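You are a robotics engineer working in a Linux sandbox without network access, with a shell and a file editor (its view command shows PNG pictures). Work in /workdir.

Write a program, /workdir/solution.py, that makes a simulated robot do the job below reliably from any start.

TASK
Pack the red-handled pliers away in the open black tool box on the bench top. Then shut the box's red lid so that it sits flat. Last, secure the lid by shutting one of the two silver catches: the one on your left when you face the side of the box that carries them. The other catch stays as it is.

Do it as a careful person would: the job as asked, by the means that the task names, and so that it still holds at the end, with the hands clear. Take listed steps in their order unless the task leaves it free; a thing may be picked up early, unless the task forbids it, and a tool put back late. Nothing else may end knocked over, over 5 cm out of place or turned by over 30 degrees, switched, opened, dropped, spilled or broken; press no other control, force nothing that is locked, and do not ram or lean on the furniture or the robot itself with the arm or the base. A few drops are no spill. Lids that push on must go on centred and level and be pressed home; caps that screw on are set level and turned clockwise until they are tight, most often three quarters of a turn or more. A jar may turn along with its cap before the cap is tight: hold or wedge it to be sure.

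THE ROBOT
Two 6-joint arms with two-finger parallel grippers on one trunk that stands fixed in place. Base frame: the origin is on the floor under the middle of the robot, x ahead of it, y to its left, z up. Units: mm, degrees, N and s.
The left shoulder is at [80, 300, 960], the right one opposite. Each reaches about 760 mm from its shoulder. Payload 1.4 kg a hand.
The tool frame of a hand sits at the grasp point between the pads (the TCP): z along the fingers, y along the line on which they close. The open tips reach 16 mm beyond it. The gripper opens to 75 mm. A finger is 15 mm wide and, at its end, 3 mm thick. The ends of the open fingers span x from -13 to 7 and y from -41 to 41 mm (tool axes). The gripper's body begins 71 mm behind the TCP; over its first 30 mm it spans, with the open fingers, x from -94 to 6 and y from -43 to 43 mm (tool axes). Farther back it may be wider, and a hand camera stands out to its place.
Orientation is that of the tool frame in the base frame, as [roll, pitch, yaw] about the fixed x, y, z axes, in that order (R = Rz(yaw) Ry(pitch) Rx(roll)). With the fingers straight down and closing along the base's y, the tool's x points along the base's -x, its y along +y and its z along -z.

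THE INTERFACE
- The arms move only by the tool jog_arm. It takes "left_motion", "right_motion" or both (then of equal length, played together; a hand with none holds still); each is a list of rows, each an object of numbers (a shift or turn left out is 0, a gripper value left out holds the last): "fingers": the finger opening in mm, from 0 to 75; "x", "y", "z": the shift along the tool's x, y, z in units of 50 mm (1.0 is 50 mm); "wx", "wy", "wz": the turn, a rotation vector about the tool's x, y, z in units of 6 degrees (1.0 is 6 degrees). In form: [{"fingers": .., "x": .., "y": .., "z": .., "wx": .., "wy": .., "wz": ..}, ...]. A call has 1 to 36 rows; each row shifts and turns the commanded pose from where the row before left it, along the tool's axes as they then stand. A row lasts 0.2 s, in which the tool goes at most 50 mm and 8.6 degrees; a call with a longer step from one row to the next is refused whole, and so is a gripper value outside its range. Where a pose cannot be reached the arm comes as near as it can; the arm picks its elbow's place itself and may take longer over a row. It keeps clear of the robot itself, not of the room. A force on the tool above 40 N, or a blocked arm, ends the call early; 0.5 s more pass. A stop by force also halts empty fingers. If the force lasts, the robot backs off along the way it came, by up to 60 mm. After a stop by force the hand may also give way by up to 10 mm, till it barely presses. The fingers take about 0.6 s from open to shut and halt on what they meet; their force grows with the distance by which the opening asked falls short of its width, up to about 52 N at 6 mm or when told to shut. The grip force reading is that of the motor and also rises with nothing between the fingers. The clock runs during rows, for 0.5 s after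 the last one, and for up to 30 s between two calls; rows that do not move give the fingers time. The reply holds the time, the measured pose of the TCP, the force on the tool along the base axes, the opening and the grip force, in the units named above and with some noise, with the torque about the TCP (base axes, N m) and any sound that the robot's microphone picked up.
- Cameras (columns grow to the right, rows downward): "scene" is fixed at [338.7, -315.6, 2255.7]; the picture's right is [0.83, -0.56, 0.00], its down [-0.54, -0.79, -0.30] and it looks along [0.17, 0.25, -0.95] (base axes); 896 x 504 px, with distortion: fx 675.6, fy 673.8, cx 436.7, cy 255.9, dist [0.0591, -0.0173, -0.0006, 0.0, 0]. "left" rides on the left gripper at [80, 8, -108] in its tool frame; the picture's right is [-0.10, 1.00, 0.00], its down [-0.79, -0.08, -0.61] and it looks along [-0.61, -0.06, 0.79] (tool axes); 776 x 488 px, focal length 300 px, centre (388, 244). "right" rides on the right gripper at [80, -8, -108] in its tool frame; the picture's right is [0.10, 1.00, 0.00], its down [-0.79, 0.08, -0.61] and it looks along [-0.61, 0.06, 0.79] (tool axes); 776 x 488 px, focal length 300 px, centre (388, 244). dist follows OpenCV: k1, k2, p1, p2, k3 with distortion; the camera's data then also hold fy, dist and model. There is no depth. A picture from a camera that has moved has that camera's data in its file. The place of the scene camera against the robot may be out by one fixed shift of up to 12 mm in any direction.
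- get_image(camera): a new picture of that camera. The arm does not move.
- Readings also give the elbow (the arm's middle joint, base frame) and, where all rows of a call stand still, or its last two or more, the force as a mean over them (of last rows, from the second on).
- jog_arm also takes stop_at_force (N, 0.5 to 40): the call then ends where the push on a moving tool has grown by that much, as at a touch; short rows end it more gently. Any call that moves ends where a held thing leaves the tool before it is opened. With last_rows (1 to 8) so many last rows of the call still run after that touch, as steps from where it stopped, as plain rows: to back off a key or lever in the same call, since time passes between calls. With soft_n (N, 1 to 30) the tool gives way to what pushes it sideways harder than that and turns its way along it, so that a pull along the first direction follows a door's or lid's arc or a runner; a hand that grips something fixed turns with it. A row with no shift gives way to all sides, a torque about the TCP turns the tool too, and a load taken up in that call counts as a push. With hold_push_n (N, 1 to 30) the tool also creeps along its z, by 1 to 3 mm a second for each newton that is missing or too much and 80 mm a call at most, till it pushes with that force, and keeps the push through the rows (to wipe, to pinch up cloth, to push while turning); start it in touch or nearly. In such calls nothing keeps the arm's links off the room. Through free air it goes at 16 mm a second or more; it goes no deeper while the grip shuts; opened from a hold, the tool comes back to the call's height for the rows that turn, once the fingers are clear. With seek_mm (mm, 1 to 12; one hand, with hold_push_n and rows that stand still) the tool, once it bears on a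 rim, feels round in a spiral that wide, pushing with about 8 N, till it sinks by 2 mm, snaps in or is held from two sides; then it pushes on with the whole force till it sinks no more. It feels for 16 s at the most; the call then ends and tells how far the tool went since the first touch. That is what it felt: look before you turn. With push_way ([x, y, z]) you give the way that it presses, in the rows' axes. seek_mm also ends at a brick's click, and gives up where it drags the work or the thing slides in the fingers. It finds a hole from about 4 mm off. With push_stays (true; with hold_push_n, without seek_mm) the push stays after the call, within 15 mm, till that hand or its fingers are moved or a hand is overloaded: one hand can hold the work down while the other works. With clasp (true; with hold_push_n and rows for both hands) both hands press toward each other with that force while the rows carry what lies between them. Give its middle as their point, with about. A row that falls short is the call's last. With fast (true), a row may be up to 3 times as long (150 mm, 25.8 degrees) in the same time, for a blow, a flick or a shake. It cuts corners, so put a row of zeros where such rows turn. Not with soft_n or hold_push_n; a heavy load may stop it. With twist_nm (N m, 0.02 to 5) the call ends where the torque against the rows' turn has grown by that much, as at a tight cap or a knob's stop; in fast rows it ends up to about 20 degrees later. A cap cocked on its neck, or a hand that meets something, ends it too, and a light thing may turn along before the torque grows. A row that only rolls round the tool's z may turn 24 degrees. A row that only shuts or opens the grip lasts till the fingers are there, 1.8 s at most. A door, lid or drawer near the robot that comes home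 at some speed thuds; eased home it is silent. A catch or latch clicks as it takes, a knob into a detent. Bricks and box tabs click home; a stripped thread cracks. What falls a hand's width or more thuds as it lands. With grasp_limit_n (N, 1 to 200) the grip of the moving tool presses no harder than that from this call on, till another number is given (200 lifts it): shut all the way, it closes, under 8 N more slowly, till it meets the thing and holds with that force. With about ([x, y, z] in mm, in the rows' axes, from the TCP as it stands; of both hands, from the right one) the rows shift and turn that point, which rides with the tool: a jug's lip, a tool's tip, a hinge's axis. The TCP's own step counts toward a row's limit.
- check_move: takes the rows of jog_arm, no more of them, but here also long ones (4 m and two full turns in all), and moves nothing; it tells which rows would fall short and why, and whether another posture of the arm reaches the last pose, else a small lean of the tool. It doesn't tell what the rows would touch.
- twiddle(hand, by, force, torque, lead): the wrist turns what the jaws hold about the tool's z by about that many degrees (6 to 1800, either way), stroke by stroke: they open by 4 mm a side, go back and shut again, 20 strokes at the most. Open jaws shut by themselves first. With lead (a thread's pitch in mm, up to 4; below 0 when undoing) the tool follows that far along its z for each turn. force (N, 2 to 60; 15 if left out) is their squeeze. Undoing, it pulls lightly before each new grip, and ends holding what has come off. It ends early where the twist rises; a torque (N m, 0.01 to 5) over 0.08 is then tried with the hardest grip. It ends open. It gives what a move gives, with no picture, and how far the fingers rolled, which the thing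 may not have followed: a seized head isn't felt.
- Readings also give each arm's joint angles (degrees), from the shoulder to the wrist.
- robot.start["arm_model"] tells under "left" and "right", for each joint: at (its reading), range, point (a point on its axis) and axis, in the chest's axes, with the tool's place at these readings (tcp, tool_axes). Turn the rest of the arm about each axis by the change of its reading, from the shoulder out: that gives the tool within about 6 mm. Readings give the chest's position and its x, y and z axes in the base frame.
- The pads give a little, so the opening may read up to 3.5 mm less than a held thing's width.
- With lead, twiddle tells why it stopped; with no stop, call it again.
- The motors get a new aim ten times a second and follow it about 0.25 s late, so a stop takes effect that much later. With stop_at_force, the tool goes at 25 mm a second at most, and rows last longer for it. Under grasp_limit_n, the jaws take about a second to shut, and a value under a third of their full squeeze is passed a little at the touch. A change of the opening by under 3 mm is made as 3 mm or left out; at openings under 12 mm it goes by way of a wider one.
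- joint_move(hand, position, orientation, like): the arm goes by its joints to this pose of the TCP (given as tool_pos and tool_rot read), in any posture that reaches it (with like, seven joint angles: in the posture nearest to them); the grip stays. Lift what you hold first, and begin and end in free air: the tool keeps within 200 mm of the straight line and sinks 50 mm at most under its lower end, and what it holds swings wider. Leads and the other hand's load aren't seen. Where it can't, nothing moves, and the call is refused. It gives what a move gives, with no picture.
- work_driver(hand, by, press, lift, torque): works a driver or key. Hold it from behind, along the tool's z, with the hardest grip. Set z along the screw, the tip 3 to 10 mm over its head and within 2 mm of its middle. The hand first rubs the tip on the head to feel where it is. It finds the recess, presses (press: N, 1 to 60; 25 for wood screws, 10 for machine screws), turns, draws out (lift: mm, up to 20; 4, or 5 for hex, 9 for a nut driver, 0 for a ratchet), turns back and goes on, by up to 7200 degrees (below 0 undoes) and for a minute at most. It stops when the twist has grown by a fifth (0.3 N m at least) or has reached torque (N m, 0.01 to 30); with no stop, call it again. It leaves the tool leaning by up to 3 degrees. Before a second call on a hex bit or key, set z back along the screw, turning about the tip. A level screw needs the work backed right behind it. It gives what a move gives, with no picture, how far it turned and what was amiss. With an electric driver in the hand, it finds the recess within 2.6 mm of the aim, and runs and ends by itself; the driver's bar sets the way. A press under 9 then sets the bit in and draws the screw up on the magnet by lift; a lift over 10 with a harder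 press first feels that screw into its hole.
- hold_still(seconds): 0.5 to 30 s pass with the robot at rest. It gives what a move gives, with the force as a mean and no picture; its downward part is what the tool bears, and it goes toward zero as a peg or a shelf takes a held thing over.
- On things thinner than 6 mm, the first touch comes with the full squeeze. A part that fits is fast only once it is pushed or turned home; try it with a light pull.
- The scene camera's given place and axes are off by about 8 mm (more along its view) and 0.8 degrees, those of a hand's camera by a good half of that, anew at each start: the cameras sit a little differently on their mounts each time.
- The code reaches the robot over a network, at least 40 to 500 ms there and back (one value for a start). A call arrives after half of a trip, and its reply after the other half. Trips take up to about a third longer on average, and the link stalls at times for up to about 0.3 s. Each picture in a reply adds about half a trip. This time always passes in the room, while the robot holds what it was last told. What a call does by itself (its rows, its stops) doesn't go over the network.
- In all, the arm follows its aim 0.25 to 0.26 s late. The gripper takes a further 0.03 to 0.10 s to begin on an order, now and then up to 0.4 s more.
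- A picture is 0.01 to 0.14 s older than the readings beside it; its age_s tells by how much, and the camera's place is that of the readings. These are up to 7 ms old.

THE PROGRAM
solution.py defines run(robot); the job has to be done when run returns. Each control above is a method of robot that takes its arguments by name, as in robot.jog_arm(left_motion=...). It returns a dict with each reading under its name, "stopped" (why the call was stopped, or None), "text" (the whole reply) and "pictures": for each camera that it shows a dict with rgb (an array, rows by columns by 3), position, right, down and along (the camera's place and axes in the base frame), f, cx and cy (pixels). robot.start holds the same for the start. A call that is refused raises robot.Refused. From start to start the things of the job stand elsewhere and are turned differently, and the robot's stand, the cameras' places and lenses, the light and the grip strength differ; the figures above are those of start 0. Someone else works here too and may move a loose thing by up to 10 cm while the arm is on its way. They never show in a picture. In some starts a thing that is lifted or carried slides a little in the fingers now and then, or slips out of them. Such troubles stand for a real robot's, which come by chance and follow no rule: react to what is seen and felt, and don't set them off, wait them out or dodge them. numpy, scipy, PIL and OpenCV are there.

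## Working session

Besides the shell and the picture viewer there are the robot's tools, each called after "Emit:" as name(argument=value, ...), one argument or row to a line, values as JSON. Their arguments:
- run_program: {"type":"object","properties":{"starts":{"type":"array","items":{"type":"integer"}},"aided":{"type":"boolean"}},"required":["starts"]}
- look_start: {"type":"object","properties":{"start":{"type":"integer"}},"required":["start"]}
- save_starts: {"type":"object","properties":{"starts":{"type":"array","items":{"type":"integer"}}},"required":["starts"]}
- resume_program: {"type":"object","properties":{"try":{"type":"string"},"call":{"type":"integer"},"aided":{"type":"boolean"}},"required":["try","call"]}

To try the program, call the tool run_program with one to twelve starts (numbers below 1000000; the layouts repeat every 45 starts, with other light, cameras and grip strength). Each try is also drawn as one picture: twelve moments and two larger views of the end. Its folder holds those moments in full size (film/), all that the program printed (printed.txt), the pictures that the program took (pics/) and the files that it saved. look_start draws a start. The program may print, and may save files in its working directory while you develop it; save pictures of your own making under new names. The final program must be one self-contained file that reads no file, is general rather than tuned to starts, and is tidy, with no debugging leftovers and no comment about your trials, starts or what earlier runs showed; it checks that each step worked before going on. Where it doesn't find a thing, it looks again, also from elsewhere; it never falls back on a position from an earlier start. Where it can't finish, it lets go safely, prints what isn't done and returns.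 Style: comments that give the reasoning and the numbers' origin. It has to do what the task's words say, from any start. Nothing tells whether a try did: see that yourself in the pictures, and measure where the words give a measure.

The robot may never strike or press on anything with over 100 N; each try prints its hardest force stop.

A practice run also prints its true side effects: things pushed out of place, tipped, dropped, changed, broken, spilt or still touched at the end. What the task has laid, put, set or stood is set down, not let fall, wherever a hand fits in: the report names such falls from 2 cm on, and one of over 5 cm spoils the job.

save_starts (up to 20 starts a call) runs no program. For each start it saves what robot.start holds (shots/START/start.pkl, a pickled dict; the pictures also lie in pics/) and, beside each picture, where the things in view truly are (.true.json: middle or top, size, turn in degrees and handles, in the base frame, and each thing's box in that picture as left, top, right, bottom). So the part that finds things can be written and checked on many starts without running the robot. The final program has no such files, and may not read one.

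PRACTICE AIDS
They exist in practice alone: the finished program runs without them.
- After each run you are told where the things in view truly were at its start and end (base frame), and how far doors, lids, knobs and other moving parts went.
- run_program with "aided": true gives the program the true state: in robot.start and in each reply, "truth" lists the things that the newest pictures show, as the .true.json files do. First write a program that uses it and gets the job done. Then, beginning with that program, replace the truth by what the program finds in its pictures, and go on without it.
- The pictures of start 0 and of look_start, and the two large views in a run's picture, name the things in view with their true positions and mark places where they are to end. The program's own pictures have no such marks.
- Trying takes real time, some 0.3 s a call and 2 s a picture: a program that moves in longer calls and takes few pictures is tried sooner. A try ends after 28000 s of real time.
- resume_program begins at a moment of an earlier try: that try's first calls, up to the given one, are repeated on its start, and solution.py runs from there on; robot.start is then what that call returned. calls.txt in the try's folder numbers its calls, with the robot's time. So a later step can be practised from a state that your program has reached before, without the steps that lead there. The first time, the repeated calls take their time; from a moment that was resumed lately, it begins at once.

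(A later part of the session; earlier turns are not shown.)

```bash
cd /workdir && cat src/4_sight.py src/7_lid.py
```

```text
# ---------------------------------------------------------------- finding the things

CELL = 4.0      # of a map of the bench within the right arm's reach, at the height of flat things
CELLS = np.stack(np.meshgrid(np.arange(420, 920, CELL), np.arange(-760, 200, CELL), BENCH + 6, indexing='ij'), -1)[:, :, 0]


class Sight(Rig):
    """Keeps track of the box, the pliers and what lies about them."""

    def __init__(self, robot):
        super().__init__(robot)
        self.lid, self.catch, self.box_known = LID_OPEN, CATCH_OPEN, False
        self.spread, self.pliers_known = 0.0, False
        self.clutter = np.zeros(CELLS.shape[:2], bool)

    @property
    def box(self):
        return box_pose(self.belief.x)

    @property
    def pliers(self):
        return lying(self.belief.x[PLIERS], BENCH + PLIERS_HEIGHT)

    def box_blocks(self):
        return (body_blocks(self.box) + lid_block(self.box, self.lid) + lid_fittings(self.box, self.lid)
                + catch_block(self.box, LEFT_CATCH, self.catch) + catch_block(self.box, RIGHT_CATCH))

    def look(self, camera):
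        """Take a picture, and bring the belief up to date by the box's outline in it."""
        view = self.picture(camera)
        tries = [self.match_box(view, self.belief)] if self.box_known else []
        if not tries or (tries[0][0].seen > 60 and tries[0][0].share < 0.55):
            # Not where it was, or not seen yet. A place elsewhere has to fit clearly better.
            tries += [self.match_box(view, self.belief.reset(BOX, place, (25, 25, 7))) for place in self.box_guesses(view)]
        scores = [match.found * (1.3 if self.box_known and i == 0 else 1) for i, (match, _) in enumerate(tries)]
        view.has_box = False
        if tries:
            match, belief = tries[int(np.argmax(scores))]
            if match.found >= 25 and match.share >= 0.5:
                self.belief, self.box_known, view.has_box = belief, True, True
                view.pose = view.pose_for(belief.x)
        return view

    def match_box(self, view, belief, lid=None):
        return belief.observe(view, lambda eye: box_outline(eye, self.lid if lid is None else lid),
                              lambda x: inverse(view.pose_for(x)) @ box_pose(x), (1.0, 0.2), 5)

    def fit_lid(self, camera):
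        """Take a picture, and settle which of these angles the lid stands at: shut, ajar or open."""
        view = self.picture(camera)
        tries = [self.match_box(view, self.belief, lid) + (lid,) for lid in (0, 6, 12, LID_OPEN)]
        match, belief, lid = max(tries, key=lambda t: t[0].found * t[0].share)
        if match.found < 40 or match.share < 0.55:
            return False
        self.belief, self.lid = belief, lid
        return True

    def box_guesses(self, view):
        """Places to try, from the large red patches: one of them is the lid."""
        lid_middle = carry(lid_frame(self.lid), [(0, 0, RIM + 35)])[0]
        for patch in red_patches(view)[:2]:
            x, y, _ = np.median(view.on_level(patch, BENCH + lid_middle[2]), 0)
            if len(patch) > 1500 and 400 < x < 1000 and abs(y) < 560:
                for yaw in range(-54, 55, 18):
                    yield (*((x, y) - carry(turn('z', yaw), [lid_middle])[0, :2]), yaw)

    def match_pliers(self, view, belief, pose, slack, spread):
        """As Belief.observe, for pliers at pose(x) that stand open by about so much; the match tells by how much."""
        match, belief = belief.observe(view, pliers_outline, lambda x: inverse(view.pose_for(x)) @ pose(x), slack, 3,
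                                       self.box_blocks(), lambda d, points: spread_out(points, spread + 5 * d[..., 6]))
        match.spread = max(0.0, spread + 5 * match.d[6])
        match.good = match.found >= 35 and match.share > 0.62
        return match, belief

    def pliers_guesses(self, view, height, inside):
        """Places and spreads to try, from each red patch that may be a handle."""
        lid = (self.box @ lid_frame(self.lid), (-212, -125, RIM - 12), (212, 116, LID_TOP + 12))
        for patch in red_patches(view):
            spots = view.on_level(patch, height)
            spots = spots[~behind(view.pose[:3, 3], spots, *lid)]
            if len(spots) < 0.7 * len(patch):
                continue
            x, y, _ = middle = (np.percentile(spots, 5, 0) + np.percentile(spots, 95, 0)) / 2
            in_box = block_distance(middle[None], *solid_box(self.box)[0])[0] < 0
            if in_box == inside and 440 < x < 950 and -750 < y < 450:
                # Its long axis gives that handle's direction, but not its sign, nor which handle it is.
                axis = np.linalg.eigh(np.cov(spots[:, :2].T))[1][:, 1]
                guesses = []
                for flip, side, spread in itertools.product((0, 180), (-1, 1), (0, 24)):
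                    yaw = np.degrees(np.arctan2(axis[1], axis[0])) + flip + side * (spread / 2 + 3)
                    handle = spread_out(np.array([(-35, 19 * side, 0)]), spread)
                    guesses.append(((*carry(lying((x, y, yaw), 0), -handle)[0, :2], yaw), spread))
                yield guesses

    def find_pliers(self, view, inside=False):
        """Search a view for the pliers, lying on the bench or else inside the box."""
        height = BENCH + PLIERS_HEIGHT + inside * BOX_FLOOR

        def attempt(belief, spread):
            return self.match_pliers(view, belief, lambda x: lying(x[PLIERS], height), (1.0, 0.5), spread)

        tries = [attempt(self.belief.loosen(PLIERS, (4, 4, 2)), self.spread)] if self.pliers_known and not inside else []
        for guesses in itertools.islice(self.pliers_guesses(view, height, inside), 4):
            if any(match.good and match.share > 0.8 for match, _ in tries):
                break
            tries += [attempt(self.belief.reset(PLIERS, place, (12, 12, 6)), spread) for place, spread in guesses]
        tries = [(match, belief) for match, belief in tries if match.good]
        if tries:       # of those that fit about equally well, the earliest
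            most = max(match.found for match, _ in tries)
            match, self.belief = next(pair for pair in tries if pair[0].found > 0.92 * most)
            self.spread, self.pliers_known = match.spread, True
            view.pose = view.pose_for(self.belief.x)
            self.note_clutter(view)
        return bool(tries)

    def note_clutter(self, view):
        """Map the sharp edges on the bench: those of other things, and its own. Stains and shadows are softer."""
        light, square = np.log(view.rgb + 15), np.ones((5, 5), np.uint8)
        sharp = (cv2.dilate(light, square) - cv2.erode(light, square)).max(-1) > 0.24
        hidden = cv2.dilate(view.hidden, square, iterations=10) > 0
        eye, points = view.pose[:3, 3], CELLS.reshape(-1, 3)
        pixels = view.project(points)
        seen = view.shows(pixels) & (sample(hidden[None], 0, pixels.round()) == 0) & (unit(eye - points)[:, 2] > 0.6)
        for frame, low, high in self.box_blocks() + solid_box(self.box):
            seen &= ~behind(eye, points, frame, np.subtract(low, 15), np.add(high, 15))
        self.clutter.flat[seen] = sample(sharp[None], 0, pixels[seen].round())
        self.clutter.flat[length(points[:, None] - pliers_balls(self.pliers, self.spread)[0]).min(1) < 22] = False

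    def free_room(self, points):
        """How far these points are, over the bench, from anything on that map. Hollows under 80 mm count as full."""
        near = ndimage.distance_transform_edt(np.pad(~self.clutter, 1)) * CELL <= 40
        room = 40 - ndimage.distance_transform_edt(near) * CELL
        return ndimage.map_coordinates(room, 1 + np.moveaxis(points - CELLS[0, 0], -1, 0)[:2] / CELL, order=1, mode='nearest')


# ---------------------------------------------------------------- the lid

LID_DEPTH, RAMP = LID_TOP - RIM, 23.0       # on a steeper ramp the lid slides off by itself


def lid_grip(box, plan, angle, back=0.0, ramp=0.0, opening=LID_DEPTH):
    """The tool astride the lid's near end: one pad on its top, one under its rim, the tips 19 mm in.

    The carry bar would be out of reach when the box is turned to the right."""
    y, first, last = np.moveaxis(plan, -1, 0)
    swing = last + (first - last) * angle / LID_OPEN
    return (box @ lid_frame(angle) @ shift(-199, y, RIM) @ turn('y', ramp) @ shift(3 - back, 0, opening / 2)
            @ turn('z', swing) @ turn('y', 90) @ turn('z', 90))


def plan_lid(box):
    others = bench_block(20) + room_blocks(box) + catch_block(box, LEFT_CATCH)

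    def score(plan):
        rooms = []
        for angle, *rest in [(LID_OPEN, 55), (LID_OPEN,), (80,), (55,), (25,), (5, 0, RAMP, OPEN), (5, 45, RAMP, OPEN)]:
            q, room = joints('left', lid_grip(box, plan, angle, *rest))
            balls = arm_balls('left', q, OPEN)
            rooms += [room, clearance(balls, others), clearance(balls, lid_block(box, angle) + body_blocks(box), BEYOND_FINGERS)]
        return np.minimum(least(*rooms), 35) - 0.1 * np.abs(plan[:, 1:]).sum(1) - 0.05 * np.abs(plan[:, 0] + 50)

    return maximise(score, (-65, -40, -40), (-10, 40, 40), 150)[0]


def take_lid(arms):
    for _ in range(3):
        plan = plan_lid(arms.box)
        arms.grip('left', OPEN)
        arms.travel('left', lid_grip(arms.box, plan, LID_OPEN, 55))
        arms.look('left')
        arms.place('left', lid_grip(arms.box, plan, LID_OPEN, 35))
        arms.line('left', lid_grip(arms.box, plan, LID_OPEN))
        if abs(arms.grip('left', 0, 10) - LID_DEPTH) < 9:
            return plan
        arms.grip('left', OPEN)
        arms.line('left', arms.tool('left') @ shift(z=-70))
        arms.survey()
    raise Trouble('the hand got no hold on the lid')


def lid_load(box, angle):
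    """The force that bears the lid at that grip, going by the arm's sag under it. It is in balance at 70 degrees."""
    return 3.2 * np.cos(np.radians(np.asarray(angle)[..., None] + 20)) * (box @ lid_frame(angle))[..., :3, 2]


def lower_lid(arms, plan):
    """Lead the lid down until the lower finger is just above the rim, and draw that finger out.

    A level pad grips so well that it would drag the box along. Pitched down, it is a ramp."""
    angles = np.linspace(LID_OPEN, 22, 17)
    arms.follow('left', joints('left', lid_grip(arms.box, plan, angles))[0], 12, lid_load(arms.box, angles))
    arms.grip('left', OPEN)
    for angle in (10, 13, 16):      # the lid's weight bends the fingers down by 2 or 3 degrees of these
        arms.line('left', lid_grip(arms.box, plan, angle, 0, RAMP, OPEN), 8, lid_load(arms.box, angle))
        arms.settle('left', lid_grip(arms.box, plan, angle, 0, RAMP, OPEN), 4)
        arms.line('left', lid_grip(arms.box, plan, angle, 45, RAMP, OPEN), 8, lid_load(arms.box, angle))
        if arms.grip('left', 0, 10) < 10:       # the fingers meet: they are out
            arms.lid = 0
            return
        arms.grip('left', OPEN)
    raise Trouble('a finger does not come out from under the lid')


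def see_lid(arms):
    """Find out whether the lid is shut, ajar or open, by which outline fits a close view of the box's near end."""
    arms.belief = arms.belief.loosen(BOX, (8, 8, 2))
    for eye in ((-420, 120, 330), (-380, 260, 300), (-400, 0, 400)):
        arms.view_from('left', *carry(arms.box, [(-130, 0, 120), eye]))
        if arms.fit_lid('left'):
            return arms.lid
    raise Trouble('the lid cannot be made out')


def shut_lid(arms):
    for _ in range(2):
        lower_lid(arms, take_lid(arms))
        if see_lid(arms) != LID_OPEN:
            break
    if arms.lid != 0:
        raise Trouble('the lid does not lie flat')


# ---------------------------------------------------------------- the catch
# The catch takes up to 40 N to click home, but the box slides under a few. So the left hand
# pushes back just as hard from behind, and a little downward, which adds to the bench's friction.

HOLD_WAY, SEAT_PUSH, SEAT_OPENING = np.array([0, -0.87, -0.5]), np.array([0, -2.0, -4.0]), 50.0
CATCH_TAB = 63.0        # from the pivot; the catch ends at 70
MOST_PUSH = 34.0        # the robot stops at a reading of 40 N, and the joints' friction adds to that


def shut_box_blocks(box):
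    return bench_block(20) + room_blocks(box) + body_blocks(box) + lid_block(box, 0)


def seat(box, plan):
    """The tool astride the lid's back edge, one fingertip on its top and one on its back, where neither can slip."""
    x, slant, lean = np.moveaxis(plan, -1, 0)
    between_tips = shift(x, HINGE[0] - SEAT_OPENING / 2 * np.cos(np.radians(slant)), LID_TOP - SEAT_OPENING / 2 * np.sin(np.radians(slant)))
    return box @ between_tips @ turn('x', -slant) @ turn('y', -lean) @ DOWN @ shift(z=-16)


def plan_hold(box):
    """A stiff posture for the left hand, about opposite the catch."""
    others, force = shut_box_blocks(box) + lid_fittings(box, 0), MOST_PUSH * box[:3, :3] @ HOLD_WAY

    def score(plan):
        rooms = []
        for back in (45, 0):
            q, room = joints('left', seat(box, plan) @ shift(z=-back))
            balls = arm_balls('left', q, SEAT_OPENING)
            rooms += [room - 5, clearance(balls, others, BEYOND_FINGERS), 20 + 2 * clearance(balls, others, BEYOND_TIPS)]
        bend = give('left', q, force)
        return np.minimum(least(*rooms, 15 + joint_room(q + bend)), 20) - 0.5 * length(bend) - 0.1 * np.abs(plan[:, 0] - LEFT_CATCH)

    return maximise(score, (-170, 25, -20), (-100, 50, 65), 200)[0]


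def hold_box(arms):
    plan = plan_hold(arms.box)
    arms.grip('left', SEAT_OPENING)
    arms.travel('left', seat(arms.box, plan) @ shift(z=-45))
    arms.look('left')
    arms.place('left', seat(arms.box, plan) @ shift(z=-10), 3)
    arms.line('left', seat(arms.box, plan), 8, arms.box[:3, :3] @ SEAT_PUSH)
    if length(difference(seat(arms.box, plan), arms.tool('left'))[1:3]) > 15:
        lift_off(arms, 'left')
        raise Trouble('the lid is not felt where it would lie if it were flat')


def lift_off(arms, hand):
    """Ease a push, then draw the fingers back along themselves."""
    clear = arms.tool(hand) @ shift(z=-50)
    for _ in range(3):      # the robot stops once if it takes the lid for a held thing that slips
        if arms.follow(hand, [arms.angles(hand)], 12) and arms.line(hand, clear):
            break


def catch_touch(box, plan, angle, depth=0.0, radius=46.0):
    """The tool with its shut fingertips on the catch's outer face, while that stands at this angle."""
    heading, tilt, roll, last_heading, last_tilt = np.moveaxis(plan, -1, 0)
    share = np.clip(angle / CATCH_OPEN, 0, 1)
    place = carry(catch_frame(LEFT_CATCH, angle), [(0, depth - 15 - TIP_RADIUS, radius)])[0]
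    tip = pointing(place, last_heading + share * (heading - last_heading), last_tilt + share * (tilt - last_tilt), roll)
    return box @ tip @ inverse(TIP)


def plan_catch(box, others):
    def score(plan):
        rooms = []
        for angle, depth, back in [(90, -20, 60), (90, -20, 0), (60, 0, 0), (30, 0, 0), (0, 0, 50), (0, 0, 0)]:
            q, room = joints('right', catch_touch(box, plan, angle, depth) @ shift(z=-back))
            balls = arm_balls('right', q, 0)
            rooms += [room, 10 + clearance(balls, others), 10 + 2 * clearance(balls, catch_block(box, LEFT_CATCH, angle), BEYOND_TIPS)]
        bend = give('right', q, MOST_PUSH * box[:3, 1])
        square_on = catch_touch(box, plan, 0)[:, :3, 2] @ box[:3, 1]
        return np.minimum(least(*rooms, 15 + joint_room(q + bend)), 25) + 40 * square_on - length(bend)

    # The camera can stand out to either side of the hand, and the two cases lie far apart.
    tries = [maximise(score, (50, 50, roll - 90, 30, 50), (100, 95, roll + 90, 100, 95), 120) for roll in (-90, 90)]
    return max(tries, key=lambda found: found[1])[0]


def raise_catch(arms, plan):
    """From below, the right fingertips swing the catch up against its keeper. Its pivot's friction keeps it there."""
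    arms.grip('right', 0)
    arms.travel('right', catch_touch(arms.box, plan, CATCH_OPEN, -20) @ shift(z=-60))
    arms.look('right')
    arms.line('right', catch_touch(arms.box, plan, CATCH_OPEN, -20))
    arms.follow('right', [joints('right', catch_touch(arms.box, plan, angle))[0] for angle in np.linspace(CATCH_OPEN, 4, 13)], 8)
    arms.catch = 0
    arms.line('right', catch_touch(arms.box, plan, 4, -14))


def press_catch(arms, plan):
    """Push on the catch's free end, harder each time, until it clicks."""
    way, touch, aim = arms.box[:3, 1], catch_touch(arms.box, plan, 4, -3, CATCH_TAB), CATCH_TAB
    for _ in range(4):      # leverage counts, so a touch that comes out low or high is made again
        arms.line('right', catch_touch(arms.box, plan, 4, -16, aim))
        arms.line('right', catch_touch(arms.box, plan, 4, -3, aim), 5, 1.5 * way)
        miss = (touch - arms.tool('right'))[2, 3]
        if abs(miss) < 2.5:
            break
        aim += 0.8 * miss
    arms.follow('right', [arms.angles('right')], 8, 5 * way)
    for push in (15, 21, MOST_PUSH):
        if arms.clicked or length((arms.tool('right') - touch)[:3, 3]) > 25:
            break
        if not arms.squeeze({'left': arms.box[:3, :3] @ (push * HOLD_WAY - SEAT_PUSH), 'right': (push - 5) * way}):
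            break
    lift_off(arms, 'right')


def shut_catch(arms):
    for _ in range(2):
        hold_box(arms)
        others = shut_box_blocks(arms.box) + catch_block(arms.box, RIGHT_CATCH) + arm_blocks('left', arms.angles('left'))
        plan = plan_catch(arms.box, others)
        raise_catch(arms, plan)
        press_catch(arms, plan)
        lift_off(arms, 'left')
        arms.park('right')
        if arms.clicked:
            return
        see_lid(arms)
    raise Trouble('the catch did not click home')
```

```bash
cd /workdir && cat src/2_vision.py
```

```text
# ---------------------------------------------------------------- pictures

DARK, RED, GREY = 0, 1, 2


def given_pose(picture):
    pose = shift(*picture['position'])
    axes = np.column_stack([picture['right'], picture['down'], picture['along']])
    pose[:3, :3] = Rotation.from_matrix(axes).as_matrix()
    return pose


class View:
    """A picture, with maps of its darkness, redness and greyness and of where the robot hides things."""

    def __init__(self, picture):
        self.given = given_pose(picture)
        self.pose = self.given
        self.focal = np.array([picture['f'], picture.get('fy', picture['f'])], float)
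        self.centre = np.array([picture['cx'], picture['cy']], float)
        self.distortion = np.array(picture.get('dist', np.zeros(5)), float)
        self.rgb = cv2.GaussianBlur(np.asarray(picture['rgb'], np.float32), (0, 0), 0.7)
        red, green, blue = np.moveaxis(self.rgb, -1, 0)
        # The maps are ratios, so the exposure drops out. The wooden bench stays under
        # a redness of about 0.12; the lid and the handles lie near 0.4.
        redness = np.clip(((red - green) / (red + green + 15) - 0.12) / 0.3, 0, 1)
        self.maps = np.stack([-np.log(red + 15), redness, 2 * (blue - red) / (blue + red + 15)])
        self.hidden = np.zeros(red.shape, np.uint8)

    def pixels(self, points):
        """Pixels of points that are given in the camera's frame."""
        k1, k2, p1, p2, k3 = self.distortion
        x, y = np.moveaxis(np.clip(points[..., :2] / np.maximum(points[..., 2:], 5), -3, 3), -1, 0)
        r2 = np.minimum(x * x + y * y, 2)
        gain = 1 + k1 * r2 + k2 * r2 ** 2 + k3 * r2 ** 3
        bent = [x * gain + 2 * p1 * x * y + p2 * (r2 + 2 * x * x), y * gain + 2 * p2 * x * y + p1 * (r2 + 2 * y * y)]
        return np.stack(bent, -1) * self.focal + self.centre

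    def project(self, points):
        return self.pixels(carry(inverse(self.pose), points))

    def on_level(self, pixels, height):
        """Where the rays of these pixels meet a level plane."""
        matrix = np.array([[self.focal[0], 0, self.centre[0]], [0, self.focal[1], self.centre[1]], [0, 0, 1]])
        flat = cv2.undistortPoints(np.asarray(pixels, float).reshape(-1, 1, 2), matrix, self.distortion)[:, 0]
        rays = np.c_[flat, np.ones(len(flat))] @ self.pose[:3, :3].T
        return self.pose[:3, 3] + rays * (height - self.pose[2, 3]) / np.minimum(rays[:, 2:], -1e-3)

    def hide(self, points, margin):
        """Mark the convex hull of these points, and so many pixels round it, as hidden."""
        local = carry(inverse(self.pose), points)
        local = local[local[:, 2] > 15]
        if len(local) > 2:
            hull = cv2.convexHull(self.pixels(local).astype(np.int32))
            cv2.fillConvexPoly(self.hidden, hull, 1)
            cv2.polylines(self.hidden, [hull], True, 1, 2 * margin)

    def hide_balls(self, centres, radii, margin):
        spokes = np.vstack([np.eye(3), -np.eye(3), 0.58 * corners((-1, -1, -1), (1, 1, 1))])
        self.hide((centres[:, None] + radii[:, None, None] * spokes).reshape(-1, 3), margin)

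    def shows(self, pixels):
        rows, columns = self.hidden.shape
        inside = ((pixels > 3) & (pixels < (columns - 4, rows - 4))).all(-1)
        column, row = np.moveaxis(np.where(inside[..., None], pixels, 0).astype(int), -1, 0)
        return inside & (self.hidden[row, column] == 0)


def corners(low, high):
    return np.array([(x, y, z) for x in (low[0], high[0]) for y in (low[1], high[1]) for z in (low[2], high[2])], float)


def sample(maps, kind, pixels):
    where = [np.broadcast_to(kind, pixels.shape[:-1]), pixels[..., 1], pixels[..., 0]]
    return ndimage.map_coordinates(maps, where, order=1, mode='nearest')


def behind(eye, points, frame, low, high):
    """Which points a block hides from the eye."""
    eye, points = carry(inverse(frame), eye[None]), carry(inverse(frame), points)
    ray = points - eye + 1e-9
    a, b = (np.array(low) - eye) / ray, (np.array(high) - eye) / ray
    return np.maximum(np.minimum(a, b).max(-1), 0) < np.minimum(np.maximum(a, b).min(-1), 1)


def shell_edges(bottom, top, wider=0.0):
    """Points on the edges of the box's rounded 400 x 208 shell: (place, direction, two face normals)."""
    radius, up = 14, np.array([0, 0, 1.0])
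    angles = np.radians(np.concatenate([90 * k + np.linspace(0, 90, 5) for k in range(4)]))
    ring = np.repeat([(1, 1, 0), (-1, 1, 0), (-1, -1, 0), (1, -1, 0)], 5, 0) * (199 - radius, 103.5 + wider - radius, 0)
    ring = ring + radius * np.c_[np.cos(angles), np.sin(angles), 0 * angles] + (0, wider, 0)
    sides = unit(np.cross(np.roll(ring, -1, 0) - ring, up))
    edges = []
    for i, (a, b) in enumerate(zip(ring, np.roll(ring, -1, 0))):
        for start, end, face in ((a + bottom * up, b + bottom * up, -up), (a + top * up, b + top * up, up),
                                 (a + bottom * up, a + top * up, sides[i - 1])):
            count = int(round(length(end - start) / 10))
            edges += [(start + (end - start) * (k + 0.5) / count, unit(end - start), sides[i], face) for k in range(count)]
    return np.array(edges)


BODY_EDGES, LID_EDGES = shell_edges(1.3, RIM - 0.8), shell_edges(RIM, LID_TOP - 0.3, 1.2)
LID_EDGES = LID_EDGES[(np.abs(LID_EDGES[:, 0] - (0, -104, RIM)) > (140, 2, 2)).any(1)]     # keepers and a lip break that edge


def box_outline(eye, lid_angle):
    """The outlines of the dark body and the red lid, as seen from a point of the box's frame.

    An outline is (points, unit vectors that lead out of it, the map in which it shows)."""
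    body = (np.eye(4), (-198, -102, 2), (198, 102, RIM - 2))
    lid = (lid_frame(lid_angle), (-198, -102, RIM + 2), (198, 102, LID_TOP - 2))
    parts = []
    for edges, frame, screen, kind in ((BODY_EDGES, body[0], lid, DARK), (LID_EDGES, lid[0], body, RED)):
        points = carry(frame, edges[:, 0])
        along, face_a, face_b = np.moveaxis(edges[:, 1:] @ frame[:3, :3].T, 1, 0)
        sight = eye - points
        keep = ((face_a * sight).sum(1) * (face_b * sight).sum(1) < 0) & ~behind(eye, points, *screen)
        keep &= length(points[:, 1:] - HINGE) > 14      # there the two parts run into each other
        if kind == DARK:        # against the lid the body is no darker in every light
            keep &= ~behind(eye, eye + 3 * (points - eye), *screen)
        out = unit(np.cross(along, sight))
        out *= np.sign((out * (face_a + face_b)).sum(1))[:, None]
        parts.append((points[keep], out[keep], np.full(keep.sum(), kind)))
    return [np.concatenate(column) for column in zip(*parts)]


def pliers_outline(eye):
    """The outline of the pliers' two red handles and grey head, as seen from a point of their frame."""
    x = np.linspace(-80, 10, 16)
    y, radius = np.interp(x, [-80, -45, -10, 10], [20.3, 20.7, 18.3, 14.7]), np.interp(x, [-80, 0, 10], [6.3, 7, 7.7])
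    points, outs = [], []
    for side in (-1, 1):
        axis = np.c_[x, side * y, 0 * x]
        sight = unit(eye - axis)
        across = unit(np.cross(np.gradient(axis, axis=0), sight))
        lengthwise = np.cross(sight, across)
        for k, out in [(slice(None), across), (slice(None), -across),
                       ([0] * 3, unit(-lengthwise[0] + np.outer([-0.5, 0, 0.5], across[0]))),
                       ([-1] * 3, 0.7 * unit(lengthwise[-1] + np.outer([-0.5, 0, 0.5], across[-1])))]:
            points.append(axis[k] + out * radius[k, None])
            outs.append(unit(out))
    kinds = np.r_[np.full(sum(map(len, points)), RED), np.full(16, GREY)]
    x = np.linspace(50, 82, 8)
    for side in (-1, 1):                # the jaws' flanks mirror the bench, so only their face shows grey
        points.append(np.c_[x, side * np.interp(x, [68, 86], [12, 6]), np.full(8, 5.5 * np.sign(eye[2]))])
        outs.append(np.tile((0, side, 0), (8, 1)))
    return np.vstack(points), np.vstack(outs), kinds


def fingers_outline(opening):
    """The outline of the fingers as their own camera sees it, in the tool's frame."""
    profile = np.array([(-46.2, 0, -45), (-15.6, 0, 3.7), (-3.9, 0, 16), (6, 0, 16), (6, 3, 16), (6, 7.2, -9.9), (6.3, 21.6, -45)])
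    pieces = [(a + (b - a) * (k + 0.5) / count, b - a)
              for a, b, count in zip(profile, profile[1:], (10, 4, 3, 3, 8, 8)) for k in range(count)]

    def outline(eye):
        points, outs = [], []
        for side in (-1, 1):
            place, along = np.moveaxis((np.array(pieces) + [(0, opening / 2, 0), (0, 0, 0)]) * (1, side, 1), 1, 0)
            points.append(place)
            outs.append(side * unit(np.cross(eye - place, along)))
        return np.vstack(points), np.vstack(outs), np.full(2 * len(pieces), DARK)

    return outline


class Match:
    """An outline fitted to a picture.

    place(d) gives the thing's pose in the camera's frame for so many parameters d, each
    expected to be 0 give or take 1; bend(d, points) gives its shape. The result is d, what the edges
    alone tell about it (information), and how many of the outline's visible points found an edge."""

    def __init__(self, view, outline, place, bend, count, width, screens):
        self.view, self.outline, self.place, self.bend, self.screens = view, outline, place, bend, screens
        self.d = np.zeros(count)
        self.information, self.found, self.share, self.seen = np.zeros((count, count)), 0, 0.0, 0
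        if self.search(width):
            self.refine()

    def visible(self):
        pose = self.place(self.d)
        points, out, kind = self.outline(inverse(pose)[:3, 3])
        local = carry(pose, self.bend(self.d, points))
        keep = (local[:, 2] > 30) & self.view.shows(self.view.pixels(local))
        for block in self.screens:
            keep &= ~behind(self.view.pose[:3, 3], carry(self.view.pose, local), *block)
        return points[keep], out[keep], kind[keep]

    def search(self, width):
        """Coarse: the most contrast between so many mm inside the outline and as far outside."""
        points, out, kind = self.visible()
        if len(points) < 12:
            return False
        scale = self.view.focal[0] / np.median(carry(self.place(self.d), points)[:, 2])

        def best(width, centre, extent):
            maps = np.stack([cv2.GaussianBlur(m, (0, 0), np.clip(0.6 * width * scale, 1, 9)) for m in self.view.maps])

            def contrast(d):
                poses, bent = self.place(d), self.bend(d, points)
                inner, outer = (self.view.pixels(carry(poses, bent + s * width * out)) for s in (-1, 1))
                step = np.clip(sample(maps, kind, inner) - sample(maps, kind, outer), -0.3, 0.6)
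                return (step * np.where(kind == RED, 1.5, 1)).sum(-1) - 0.3 * (d * d).sum(-1)

            return maximise(contrast, centre - extent, centre + extent, 200, 8)

        # A wide band finds the outline from farther off, but other things can mislead it.
        tries = best(width, self.d, 2.5), best(width, best(2.5 * width, self.d, 3)[0], 0.8)
        self.d = max(tries, key=lambda found: found[1])[0]
        return True

    def refine(self):
        """Fine: robust least squares on the strongest edge across each point of the outline."""
        for span in (9, 6, 4, 3, 3, 2):
            points, out, kind = self.visible()
            if len(points) < 12:
                return

            def at(d, aside=0):
                return self.view.pixels(carry(self.place(d), self.bend(d, points) + aside))

            pixels = at(self.d)
            normal = unit(at(self.d, out) - pixels)
            offset, strength = self.edges(pixels, normal, kind, span)
            slope = slopes(lambda d: (at(d) * normal).sum(-1), self.d, 0.01)
            step = 0 * self.d
            for _ in range(6):      # neighbouring points err alike, so each counts as 2 pixels uncertain
                weight = (strength > 0.15) / (1 + ((offset - slope @ step) * 3 / span) ** 2) ** 2 / 4
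                self.information = slope.T @ (slope * weight[:, None])
                step = np.linalg.solve(self.information + np.eye(len(step)), slope.T @ (weight * offset) - self.d)
            self.d = self.d + step
        hits = (strength > 0.15) & (np.abs(offset) < 1.6)
        self.found, self.seen, self.share = hits.sum(), len(hits), hits.mean()

    def edges(self, pixels, normal, kind, span):
        offsets = np.arange(-span - 1, span + 1.1, 0.5)
        values = sample(self.view.maps, kind[:, None], pixels[:, None] + offsets[:, None] * normal[:, None])
        drop, offsets = values[:, :-4] - values[:, 4:], offsets[2:-2]
        i = np.clip((drop * (1 - 0.4 * (offsets / span) ** 2)).argmax(1), 1, len(offsets) - 2)
        a, b, c = (drop[np.arange(len(i)), i + k] for k in (-1, 0, 1))
        return offsets[i] + 0.5 * np.clip((c - a) / (2 * np.maximum(2 * b - a - c, 1e-6)), -1, 1), b


def red_patches(view):
    """The pixels of each visible red patch, the largest first."""
    count, labels, stats, _ = cv2.connectedComponentsWithStats(((view.maps[RED] > 0.5) & (view.hidden == 0)).astype(np.uint8))
    order = 1 + np.argsort(-stats[1:, cv2.CC_STAT_AREA])
    return [np.argwhere(labels == k)[:, ::-1] for k in order[:12] if stats[k, cv2.CC_STAT_AREA] >= 25]
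```

```bash
cd /workdir && cat build.sh dev/hooks.py dev/sim.py dev/base.py dev/x10.py; cat dev/x14.py | head -40; cat show.sh
```

```text
#!/bin/bash
# ./build.sh -> final solution.py ; ./build.sh dev [script] [state.pkl] -> with dev hooks
cd /workdir
cat src/*.py > solution.py
if [ "$1" = dev ]; then cat dev/hooks.py $2 >> solution.py; fi
if [ -n "$3" ]; then echo "_STATE='$(base64 -w0 $3)'" >> solution.py; fi
python3 -m py_compile solution.py && rm -rf __pycache__ && wc -l solution.py


# ======== DEV ONLY
import threading as _th,os as _os,pickle as _pk,time as _time
_t=_th.Timer(1500,lambda:(print('WATCHDOG',flush=True),_os._exit(3)));_t.daemon=True;_t.start()
np.set_printoptions(precision=1,suppress=True,linewidth=220)
def dbg(*a):
    with open('dbg.txt','a') as f: print(*a,file=f)
def _extra(l): return [x for x in l['text'].split('\n') if x and not x.startswith(('stops so far','clock','left_','right_','chest','left joints','right joints','stopped'))]
class _Count:
    def __init__(s,r): s._r=r;s.start=r.start;s.n=0;s.truth=r.start.get('truth');s.np=0
    def __getattr__(s,k):
        f=getattr(s._r,k)
        def g(**kw):
            s.n+=1;r=f(**kw)
            if 'truth' in r and r['truth']: s.truth=r['truth']
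            return r
        return g
_ri=Rig.__init__
def _init(s,robot): _ri(s,_Count(robot))
Rig.__init__=_init
_jog=Rig.jog
def jog(s,mo,**o):
    ok=_jog(s,mo,**o);l=s.reading
    if not ok or _extra(l): dbg(f"   #{s.robot.n} {list(mo)} STOP/TEXT",l['stopped'],_extra(l))
    return ok
Rig.jog=jog
_fol=Rig.follow
def follow(s,hand,path,pace=30,push=(0,0,0),**o):
    ok=_fol(s,hand,path,pace,push,**o);l=s.reading;T=tool_pose(hand,path[-1])
    dbg(f"   #{s.robot.n} t={l['clock']:.0f} {hand[0]} to",T[:3,3],'err',s.tool(hand)[:3,3]-T[:3,3],'dq',s.angles(hand)-path[-1],'F',l[hand+'_wrist_force'],'w',l[hand+'_width'],'' if not np.any(push) else ('push',np.round(np.reshape(push,(-1,3))[-1]).tolist()))
    return ok
Rig.follow=follow
_gr=Rig.grip
def grip(s,hand,*a,**o):
    w=_gr(s,hand,*a,**o);dbg(f"   #{s.robot.n} grip {hand}",a,o,'->',w,s.reading[hand+'_grip_force']);return w
Rig.grip=grip
def _overlay(view,match):
    im=(255*(np.clip(view.rgb[...,::-1],0,255)/255.)**.75).astype(np.uint8);hid=view.hidden>0;im[hid]=im[hid]*.8+(40,0,0)
    if match is not None:
        P,o,k=match.visible()
        if len(P):
            P=match.bend(match.d,P);u=view.pixels(carry(match.place(match.d),P));n=unit(view.pixels(carry(match.place(match.d),P+o))-u);off,st=match.edges(u,n,k,2)
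            for a,b,c in zip(u,off,st): cv2.circle(im,tuple((a*16).astype(int).tolist()),20,(0,255,0) if abs(b)<1.6 and c>.15 else (255,0,255) if c>.15 else (0,255,255),-1,cv2.LINE_AA,4)
    return im
_ms=[]
_ob=Belief.observe
def observe(s,*a,**k):
    m,b=_ob(s,*a,**k);_ms.append((m,b));return m,b
Belief.observe=observe
def _taken(s):
    t=[m for m,b in _ms if b is s.belief];return t[0] if t else (max([m for m,b in _ms],key=lambda m:m.found) if _ms else None)
_lk=Sight.look
def look(s,camera,*a,**k):
    _ms.clear();T0=s.tool(camera) if camera in SIDE else np.eye(4);B0=s.box
    v=_lk(s,camera,*a,**k);m=_taken(s);T1=s.tool(camera) if camera in SIDE else np.eye(4)
    dbg(f" #{s.robot.n} look {camera}",v.has_box,m and (int(m.found),m.seen,m.d),'tries',len(_ms),'box',s.belief.x[BOX],'tcp-in-box moved',(inverse(s.box)@T1)[:3,3]-(inverse(B0)@T0)[:3,3],s.belief.x[OFFSETS[camera]] if camera in SIDE else '')
    cv2.imwrite(f'v{s.robot.n:03d}_{camera}.jpg',_overlay(v,m));return v
Sight.look=look
_fp=Sight.find_pliers
def find_pliers(s,view,*a,**k):
    _ms.clear();ok=_fp(s,view,*a,**k);m=_taken(s)
    dbg(f" #{s.robot.n} pliers",ok,m and (int(m.found),m.seen),'tries',len(_ms),s.belief.x[PLIERS],round(s.spread),[(t['centre'],t['yaw']) for t in (s.robot.truth or []) if t['name']=='pliers'])
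    cv2.imwrite(f'v{s.robot.n:03d}_pliers.jpg',_overlay(view,m));return ok
Sight.find_pliers=find_pliers
_lm=Rig.learn_mount
def learn_mount(s,hand,views):
    _ms.clear();ok=_lm(s,hand,views);m=_taken(s);dbg(' mount',hand,ok,int(m.found),m.seen,s.belief.x[MOUNT[hand]]);return ok
Rig.learn_mount=learn_mount
def snap(s,*cams):
    for c in cams:
        r=s.robot.get_image(camera=c);cv2.imwrite(f'v{s.robot.n:03d}_snap_{c}.jpg',r['pictures'][c]['rgb'][...,::-1])
    dbg(f' #{s.robot.n} truth',*[f"{t['name'][-5:]}={t['now']}" if 'now' in t else f"{t['name'][-6:]}@{[round(v) for v in t['centre']]}/{t.get('yaw')}/{t.get('tilt')}" for t in (s.robot.truth or []) if 'centre' in t and 'right' not in t['name'] and ('box' in t['name'] or 'pliers' in t['name'])])
_st=Rig.settle
def settle(s,hand,tool,*a):
    n=s.robot.n;_st(s,hand,tool,*a);dbg(f'   #{s.robot.n} settle {s.robot.n-n}x err',s.tool(hand)[:3,3]-tool[:3,3])
Rig.settle=settle
def keep(s,**extra):
    d={k:v for k,v in s.__dict__.items() if k not in('robot','belief')};d['reading']={k:v for k,v in s.reading.items() if k!='pictures'}
    _pk.dump((d,s.belief.x,s.belief.covariance,extra),open(f'state_{s.robot.n}.pkl','wb'));dbg('  KEPT',s.robot.n)
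def resume(cls,robot):
    import base64
    d,x,c,extra=_pk.loads(base64.b64decode(_STATE));s=cls.__new__(cls);s.__dict__.update(d);s.belief=Belief(x,c);s.robot=_Count(robot);return s,extra

_fl=Sight.fit_lid
def fit_lid(s,camera):
    _ms.clear();ok=_fl(s,camera);dbg(f' #{s.robot.n} fit_lid',ok,s.lid,[(int(m.found),m.seen) for m,b in _ms],s.belief.x[BOX]);m=_taken(s);cv2.imwrite(f'v{s.robot.n:03d}_lid.jpg',_overlay(m.view,m));return ok
Sight.fit_lid=fit_lid
def _wrap(name):
    f=globals()[name]
    def g(arms,*a,**k):
        dbg('==',name,f'#{arms.robot.n}');r=f(arms,*a,**k)
        if arms.robot.truth: snap(arms,'scene')
        return r
    globals()[name]=g
for _n in ('take_lid','lower_lid','raise_catch','press_catch','shut_catch','hold_box','nudge','pick_up','hand_over','lay_in_box'):
    if _n in globals(): _wrap(_n)

_sq=Rig.squeeze
def squeeze(s,forces):
    ok=_sq(s,forces);dbg(f'   #{s.robot.n} squeeze',*[(h,round(float(length(f))),carry(inverse(s.box)@s.tool(h),[(0,0,16)])[0]) for h,f in forces.items()]);return ok
Rig.squeeze=squeeze
# kinematic dry run of solution.py: rows move an ideal arm; pictures are the start's
import sys,os,pickle,json,time,numpy as np
os.makedirs('/tmp/dry',exist_ok=True);os.chdir('/tmp/dry');open('dbg.txt','w')
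exec(open('/workdir/solution.py').read())
class Dry:
    Refused=RuntimeError
    def __init__(s,n):
        s.start=pickle.load(open(f'/workdir/shots/{n}/start.pkl','rb'));s.start['truth']=json.load(open(f'/workdir/shots/{n}/pics/000_scene.true.json'))['things'];s.r=dict(s.start,stopped=None,text='');s.n=0
    def T(s,h):
        T=shift(*s.r[h+'_tool_pos']);T[:3,:3]=Rotation.from_euler('xyz',s.r[h+'_tool_rot'],degrees=True).as_matrix();return T
    def jog_arm(s,**k):
        s.n+=1;assert s.n<3000
        for h in SIDE:
            T=s.T(h);rows=k.get(h+'_motion',[]);assert len(rows)<=36
            for r in rows:
                d=np.array([r.get(a,0) for a in('x','y','z','wx','wy','wz')])*(50,50,50,6,6,6);assert length(d[:3])<=50 and length(d[3:])<=8.6,d
                T=T@displacement(d);s.r[h+'_width']=r.get('fingers',s.r[h+'_width'])
            s.r[h+'_tool_pos']=T[:3,3].tolist();s.r[h+'_tool_rot']=Rotation.from_matrix(T[:3,:3]).as_euler('xyz',degrees=True).tolist();s.r['clock']+=.2*len(rows)
        return dict(s.r)
    def hold_still(s,**k): return dict(s.r)
    def check_move(s,**k): return dict(s.r)
    def get_image(s,camera):
        s.n+=1;assert s.n<3000;p=dict(s.start['pictures'][camera])
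        if camera in SIDE:
            T0=shift(*s.start[camera+'_tool_pos']);T0[:3,:3]=Rotation.from_euler('xyz',s.start[camera+'_tool_rot'],degrees=True).as_matrix()
            C=s.T(camera)@inverse(T0)@given_pose(p);p.update(position=C[:3,3],right=C[:3,0],down=C[:3,1],along=C[:3,2],rgb=0*p['rgb']+100)
        return dict(pictures={camera:p},stopped=None,text='')
Mover.calibrate=lambda s,h:None
def _g(s,h,o,f=200):
    s.jog({h:[{"fingers":float(o)}]})
    import inspect
    names=[fr.function for fr in inspect.stack()[:5]]
    if o==0 and 'take_lid' in names: return 55
    return o
Mover.grip=_g
_f0=Rig.follow
Rig.follow=lambda s,h,p,pace=30,push=None,**k:_f0(s,h,p,pace,(0,0,0),**k)
PLIERS_WEIGHT=0*PLIERS_WEIGHT
Rig.settle=lambda s,*a,**k:None
Mover.fit_lid=lambda s,c:True
for n in sys.argv[1:]:
    t=time.time();run(Dry(int(n)));print(n,'dry ok',round(time.time()-t,1))
import glob,os,pickle,json,time,sys
for _f in sorted(glob.glob('/workdir/src/*.py')): exec(compile(open(_f).read(),_f,'exec'))
np.set_printoptions(precision=1,suppress=True,linewidth=200)
def truebox(things):
    lid=[x for x in things if x['name']=='tool box lid'][0]
    ax=-np.array(lid['axis']); yaw=np.degrees(np.arctan2(ax[1],ax[0]))
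    cs=[x for x in things if x['name']=='tool box left catch']
    if cs:
        d=np.array(lid['pivot'])-cs[0]['pivot'];y2=np.degrees(np.arctan2(d[1],d[0])-np.arctan2(214,112));yaw=(yaw+y2)/2
    p=np.array(lid['pivot'])-carry(turn('z',yaw),[(0,106,123)])[0];return np.r_[p[:2],yaw]
def truepliers(things):
    T=[x for x in things if x['name']=='pliers']
    return np.r_[T[0]['centre'][:2],T[0]['yaw']] if T else None
def things(s): return json.load(open(f'/workdir/shots/{s}/pics/000_scene.true.json'))['things']
def wrap(d): d=np.array(d,float);d[2]=(d[2]+180)%360-180;return d
class Fake:
    def __init__(s,n):
        s.start=pickle.load(open(f'/workdir/shots/{n}/start.pkl','rb'));s.start['truth']=things(n);s.start.setdefault('stopped',None);s.start.setdefault('text','');s.n=0
    def __getattr__(s,k):
        def f(**kw):
            s.n+=1;return s.start
        return f
def overlay(view,match,sc=1):
    im=cv2.resize((255*(view.rgb[...,::-1]/255.)**.75).astype(np.uint8),None,fx=sc,fy=sc,interpolation=cv2.INTER_CUBIC)
    hid=cv2.resize(view.hidden,None,fx=sc,fy=sc,interpolation=cv2.INTER_NEAREST)>0;im[hid]=im[hid]*.7+(60,0,0)
    P,o,k=match.visible()
    if len(P):
        P=match.bend(match.d,P);u=view.pixels(carry(match.place(match.d),P));n=unit(view.pixels(carry(match.place(match.d),P+o))-u);off,st=match.edges(u,n,k,2)
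        for a,b,c in zip(u,off,st): cv2.circle(im,tuple((((a+.5)*sc-.5)*16).astype(int).tolist()),20,(0,255,0) if abs(b)<1.6 and c>.15 else (255,0,255) if c>.15 else (0,255,255),-1,cv2.LINE_AA,4)
    return im
def load_pic(path):
    p=json.load(open(path[:-4]+'.json'));p['rgb']=cv2.imread(path)[...,::-1].copy();return p
class Replay:
    def __init__(s): s.pic=None
    def get_image(s,camera): return dict(pictures={camera:s.pic})
def load_state(run):
    f=sorted(glob.glob(f'/workdir/runs/{run}/state_*.pkl'))[0];d,x,c,extra=pickle.load(open(f,'rb'))
    m=Mover.__new__(Mover);m.spread=0.;m.pliers_known=False;m.clutter=np.zeros(CELLS.shape[:2],bool);m.__dict__.update(d);m.belief=Belief(x,c);m.robot=Replay();return m
def load_view(m,path,opening=None):
    cam=path[:-4].split('_')[-1];m.robot.pic=p=load_pic(path)
    if cam in SIDE:
        T=given_pose(p)@inverse(m.mount[cam]);m.reading[cam+'_tool_pos']=T[:3,3];m.reading[cam+'_tool_rot']=Rotation.from_matrix(T[:3,:3]).as_euler('xyz',degrees=True)
        if opening is not None: m.reading[cam+'_width']=opening
    return m.picture(cam)
def run(robot):
    m=Mover(robot);m.find_box()
    for h in ('right','left'):
        m.calibrate(h)
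        if h=='right': m.park(h)
    try:
        shut_lid(m);keep(m);shut_catch(m)
        for h in SIDE: m.park(h)
    except Trouble as e: dbg('TROUBLE',e);print(e)
PAD = shift(-2, 0, 9)
def grasp(x, heading, tilt):
    return shift(x) @ turn('z', heading) @ turn('y', -np.asarray(tilt)) @ DOWN @ inverse(PAD)
def plan_pick(arms, xs):
    blocks = room_blocks(arms.box) + arms.box_blocks()
    res=[]
    for heading in (0,180):
        def score(p):
            rooms=[]
            for back in (0,60):
                q,room=joints('right',arms.pliers@grasp(p[:,0],heading,p[:,1])@shift(z=-back))
                b=arm_balls('right',q,75)
                rooms+=[room,clearance(b,blocks),clearance(b,bench_block(0),BEYOND_FINGERS)]
            return np.minimum(least(*rooms),25)-0.02*np.abs(p[:,1]-25)
        p,v=maximise(score,(xs-1,0),(xs+1,45),60,4);res.append((v,grasp(p[0],heading,p[1]),heading,p))
    return max(res,key=lambda t:t[0])
def ptruth(m):
    snap(m,'scene');t=[t for t in m.robot.truth if t['name']=='pliers']
    if t: dbg('    PL',{k:v for k,v in t[0].items() if k in('centre','yaw','tilt','foot_top_z','handles')},'tcp',m.tool('right')[:3,3])
def see(m):
    p=m.pliers[:3,3];d=unit(np.r_[p[:2]-(60,-300),0])
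    v=m.view_from('right',p,p-130*d+(0,0,230));ok=m.find_pliers(v);snap(m,'right');return ok
def run(robot):
    m=Mover(robot);m.find_box();m.calibrate('right')
    m.find_pliers(m.survey());see(m);keep(m)
    did=0
    for xs in (-50,-20,5,45,65):
        v,g,h,p=plan_pick(m,xs);dbg('PICK',xs,round(v),h,p)
        if v<12: continue
        did+=1;T=m.pliers@g
        m.grip('right',min(75,pliers_width(xs)+26));m.travel('right',T@shift(z=-60))
        v=m.look('right');m.find_pliers(v);T=m.pliers@g
        m.place('right',T@shift(z=-22));m.line('right',T,8);m.follow('right',[m.angles('right')],8,(0,0,-2.0));snap(m,'right')
        m.grip('right',0);ptruth(m)
        m.line('right',shift(z=70)@T@shift(z=-20),12);ptruth(m);snap(m,'right')
        m.line('right',shift(z=150)@T@shift(z=-60),35);m.line('right',shift(z=70)@T@shift(z=-20),35);ptruth(m)
        m.line('right',T,8);m.grip('right',min(75,pliers_width(xs)+26));m.line('right',T@shift(z=-70));ptruth(m)
        see(m)
    if did==0:
      for it,N in enumerate((2.5,5)):
#!/bin/bash
# show.sh run from-pattern [width]
f=/workdir/runs/$1/dbg.txt; n=$(grep -n -m1 "$2" $f | cut -d: -f1)
tail -n +${n:-1} $f | sed -e 's/, None, None//g' -e "s/('ight catch[^)]*),*//" -e 's/dq \[[^]]*\]//' -e 's/array//g' -e 's/  */ /g' -e 's/\.0\([],)]\)/\1/g' -e 's/tcp-in-box //' | cut -c1-${3:-150}
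```

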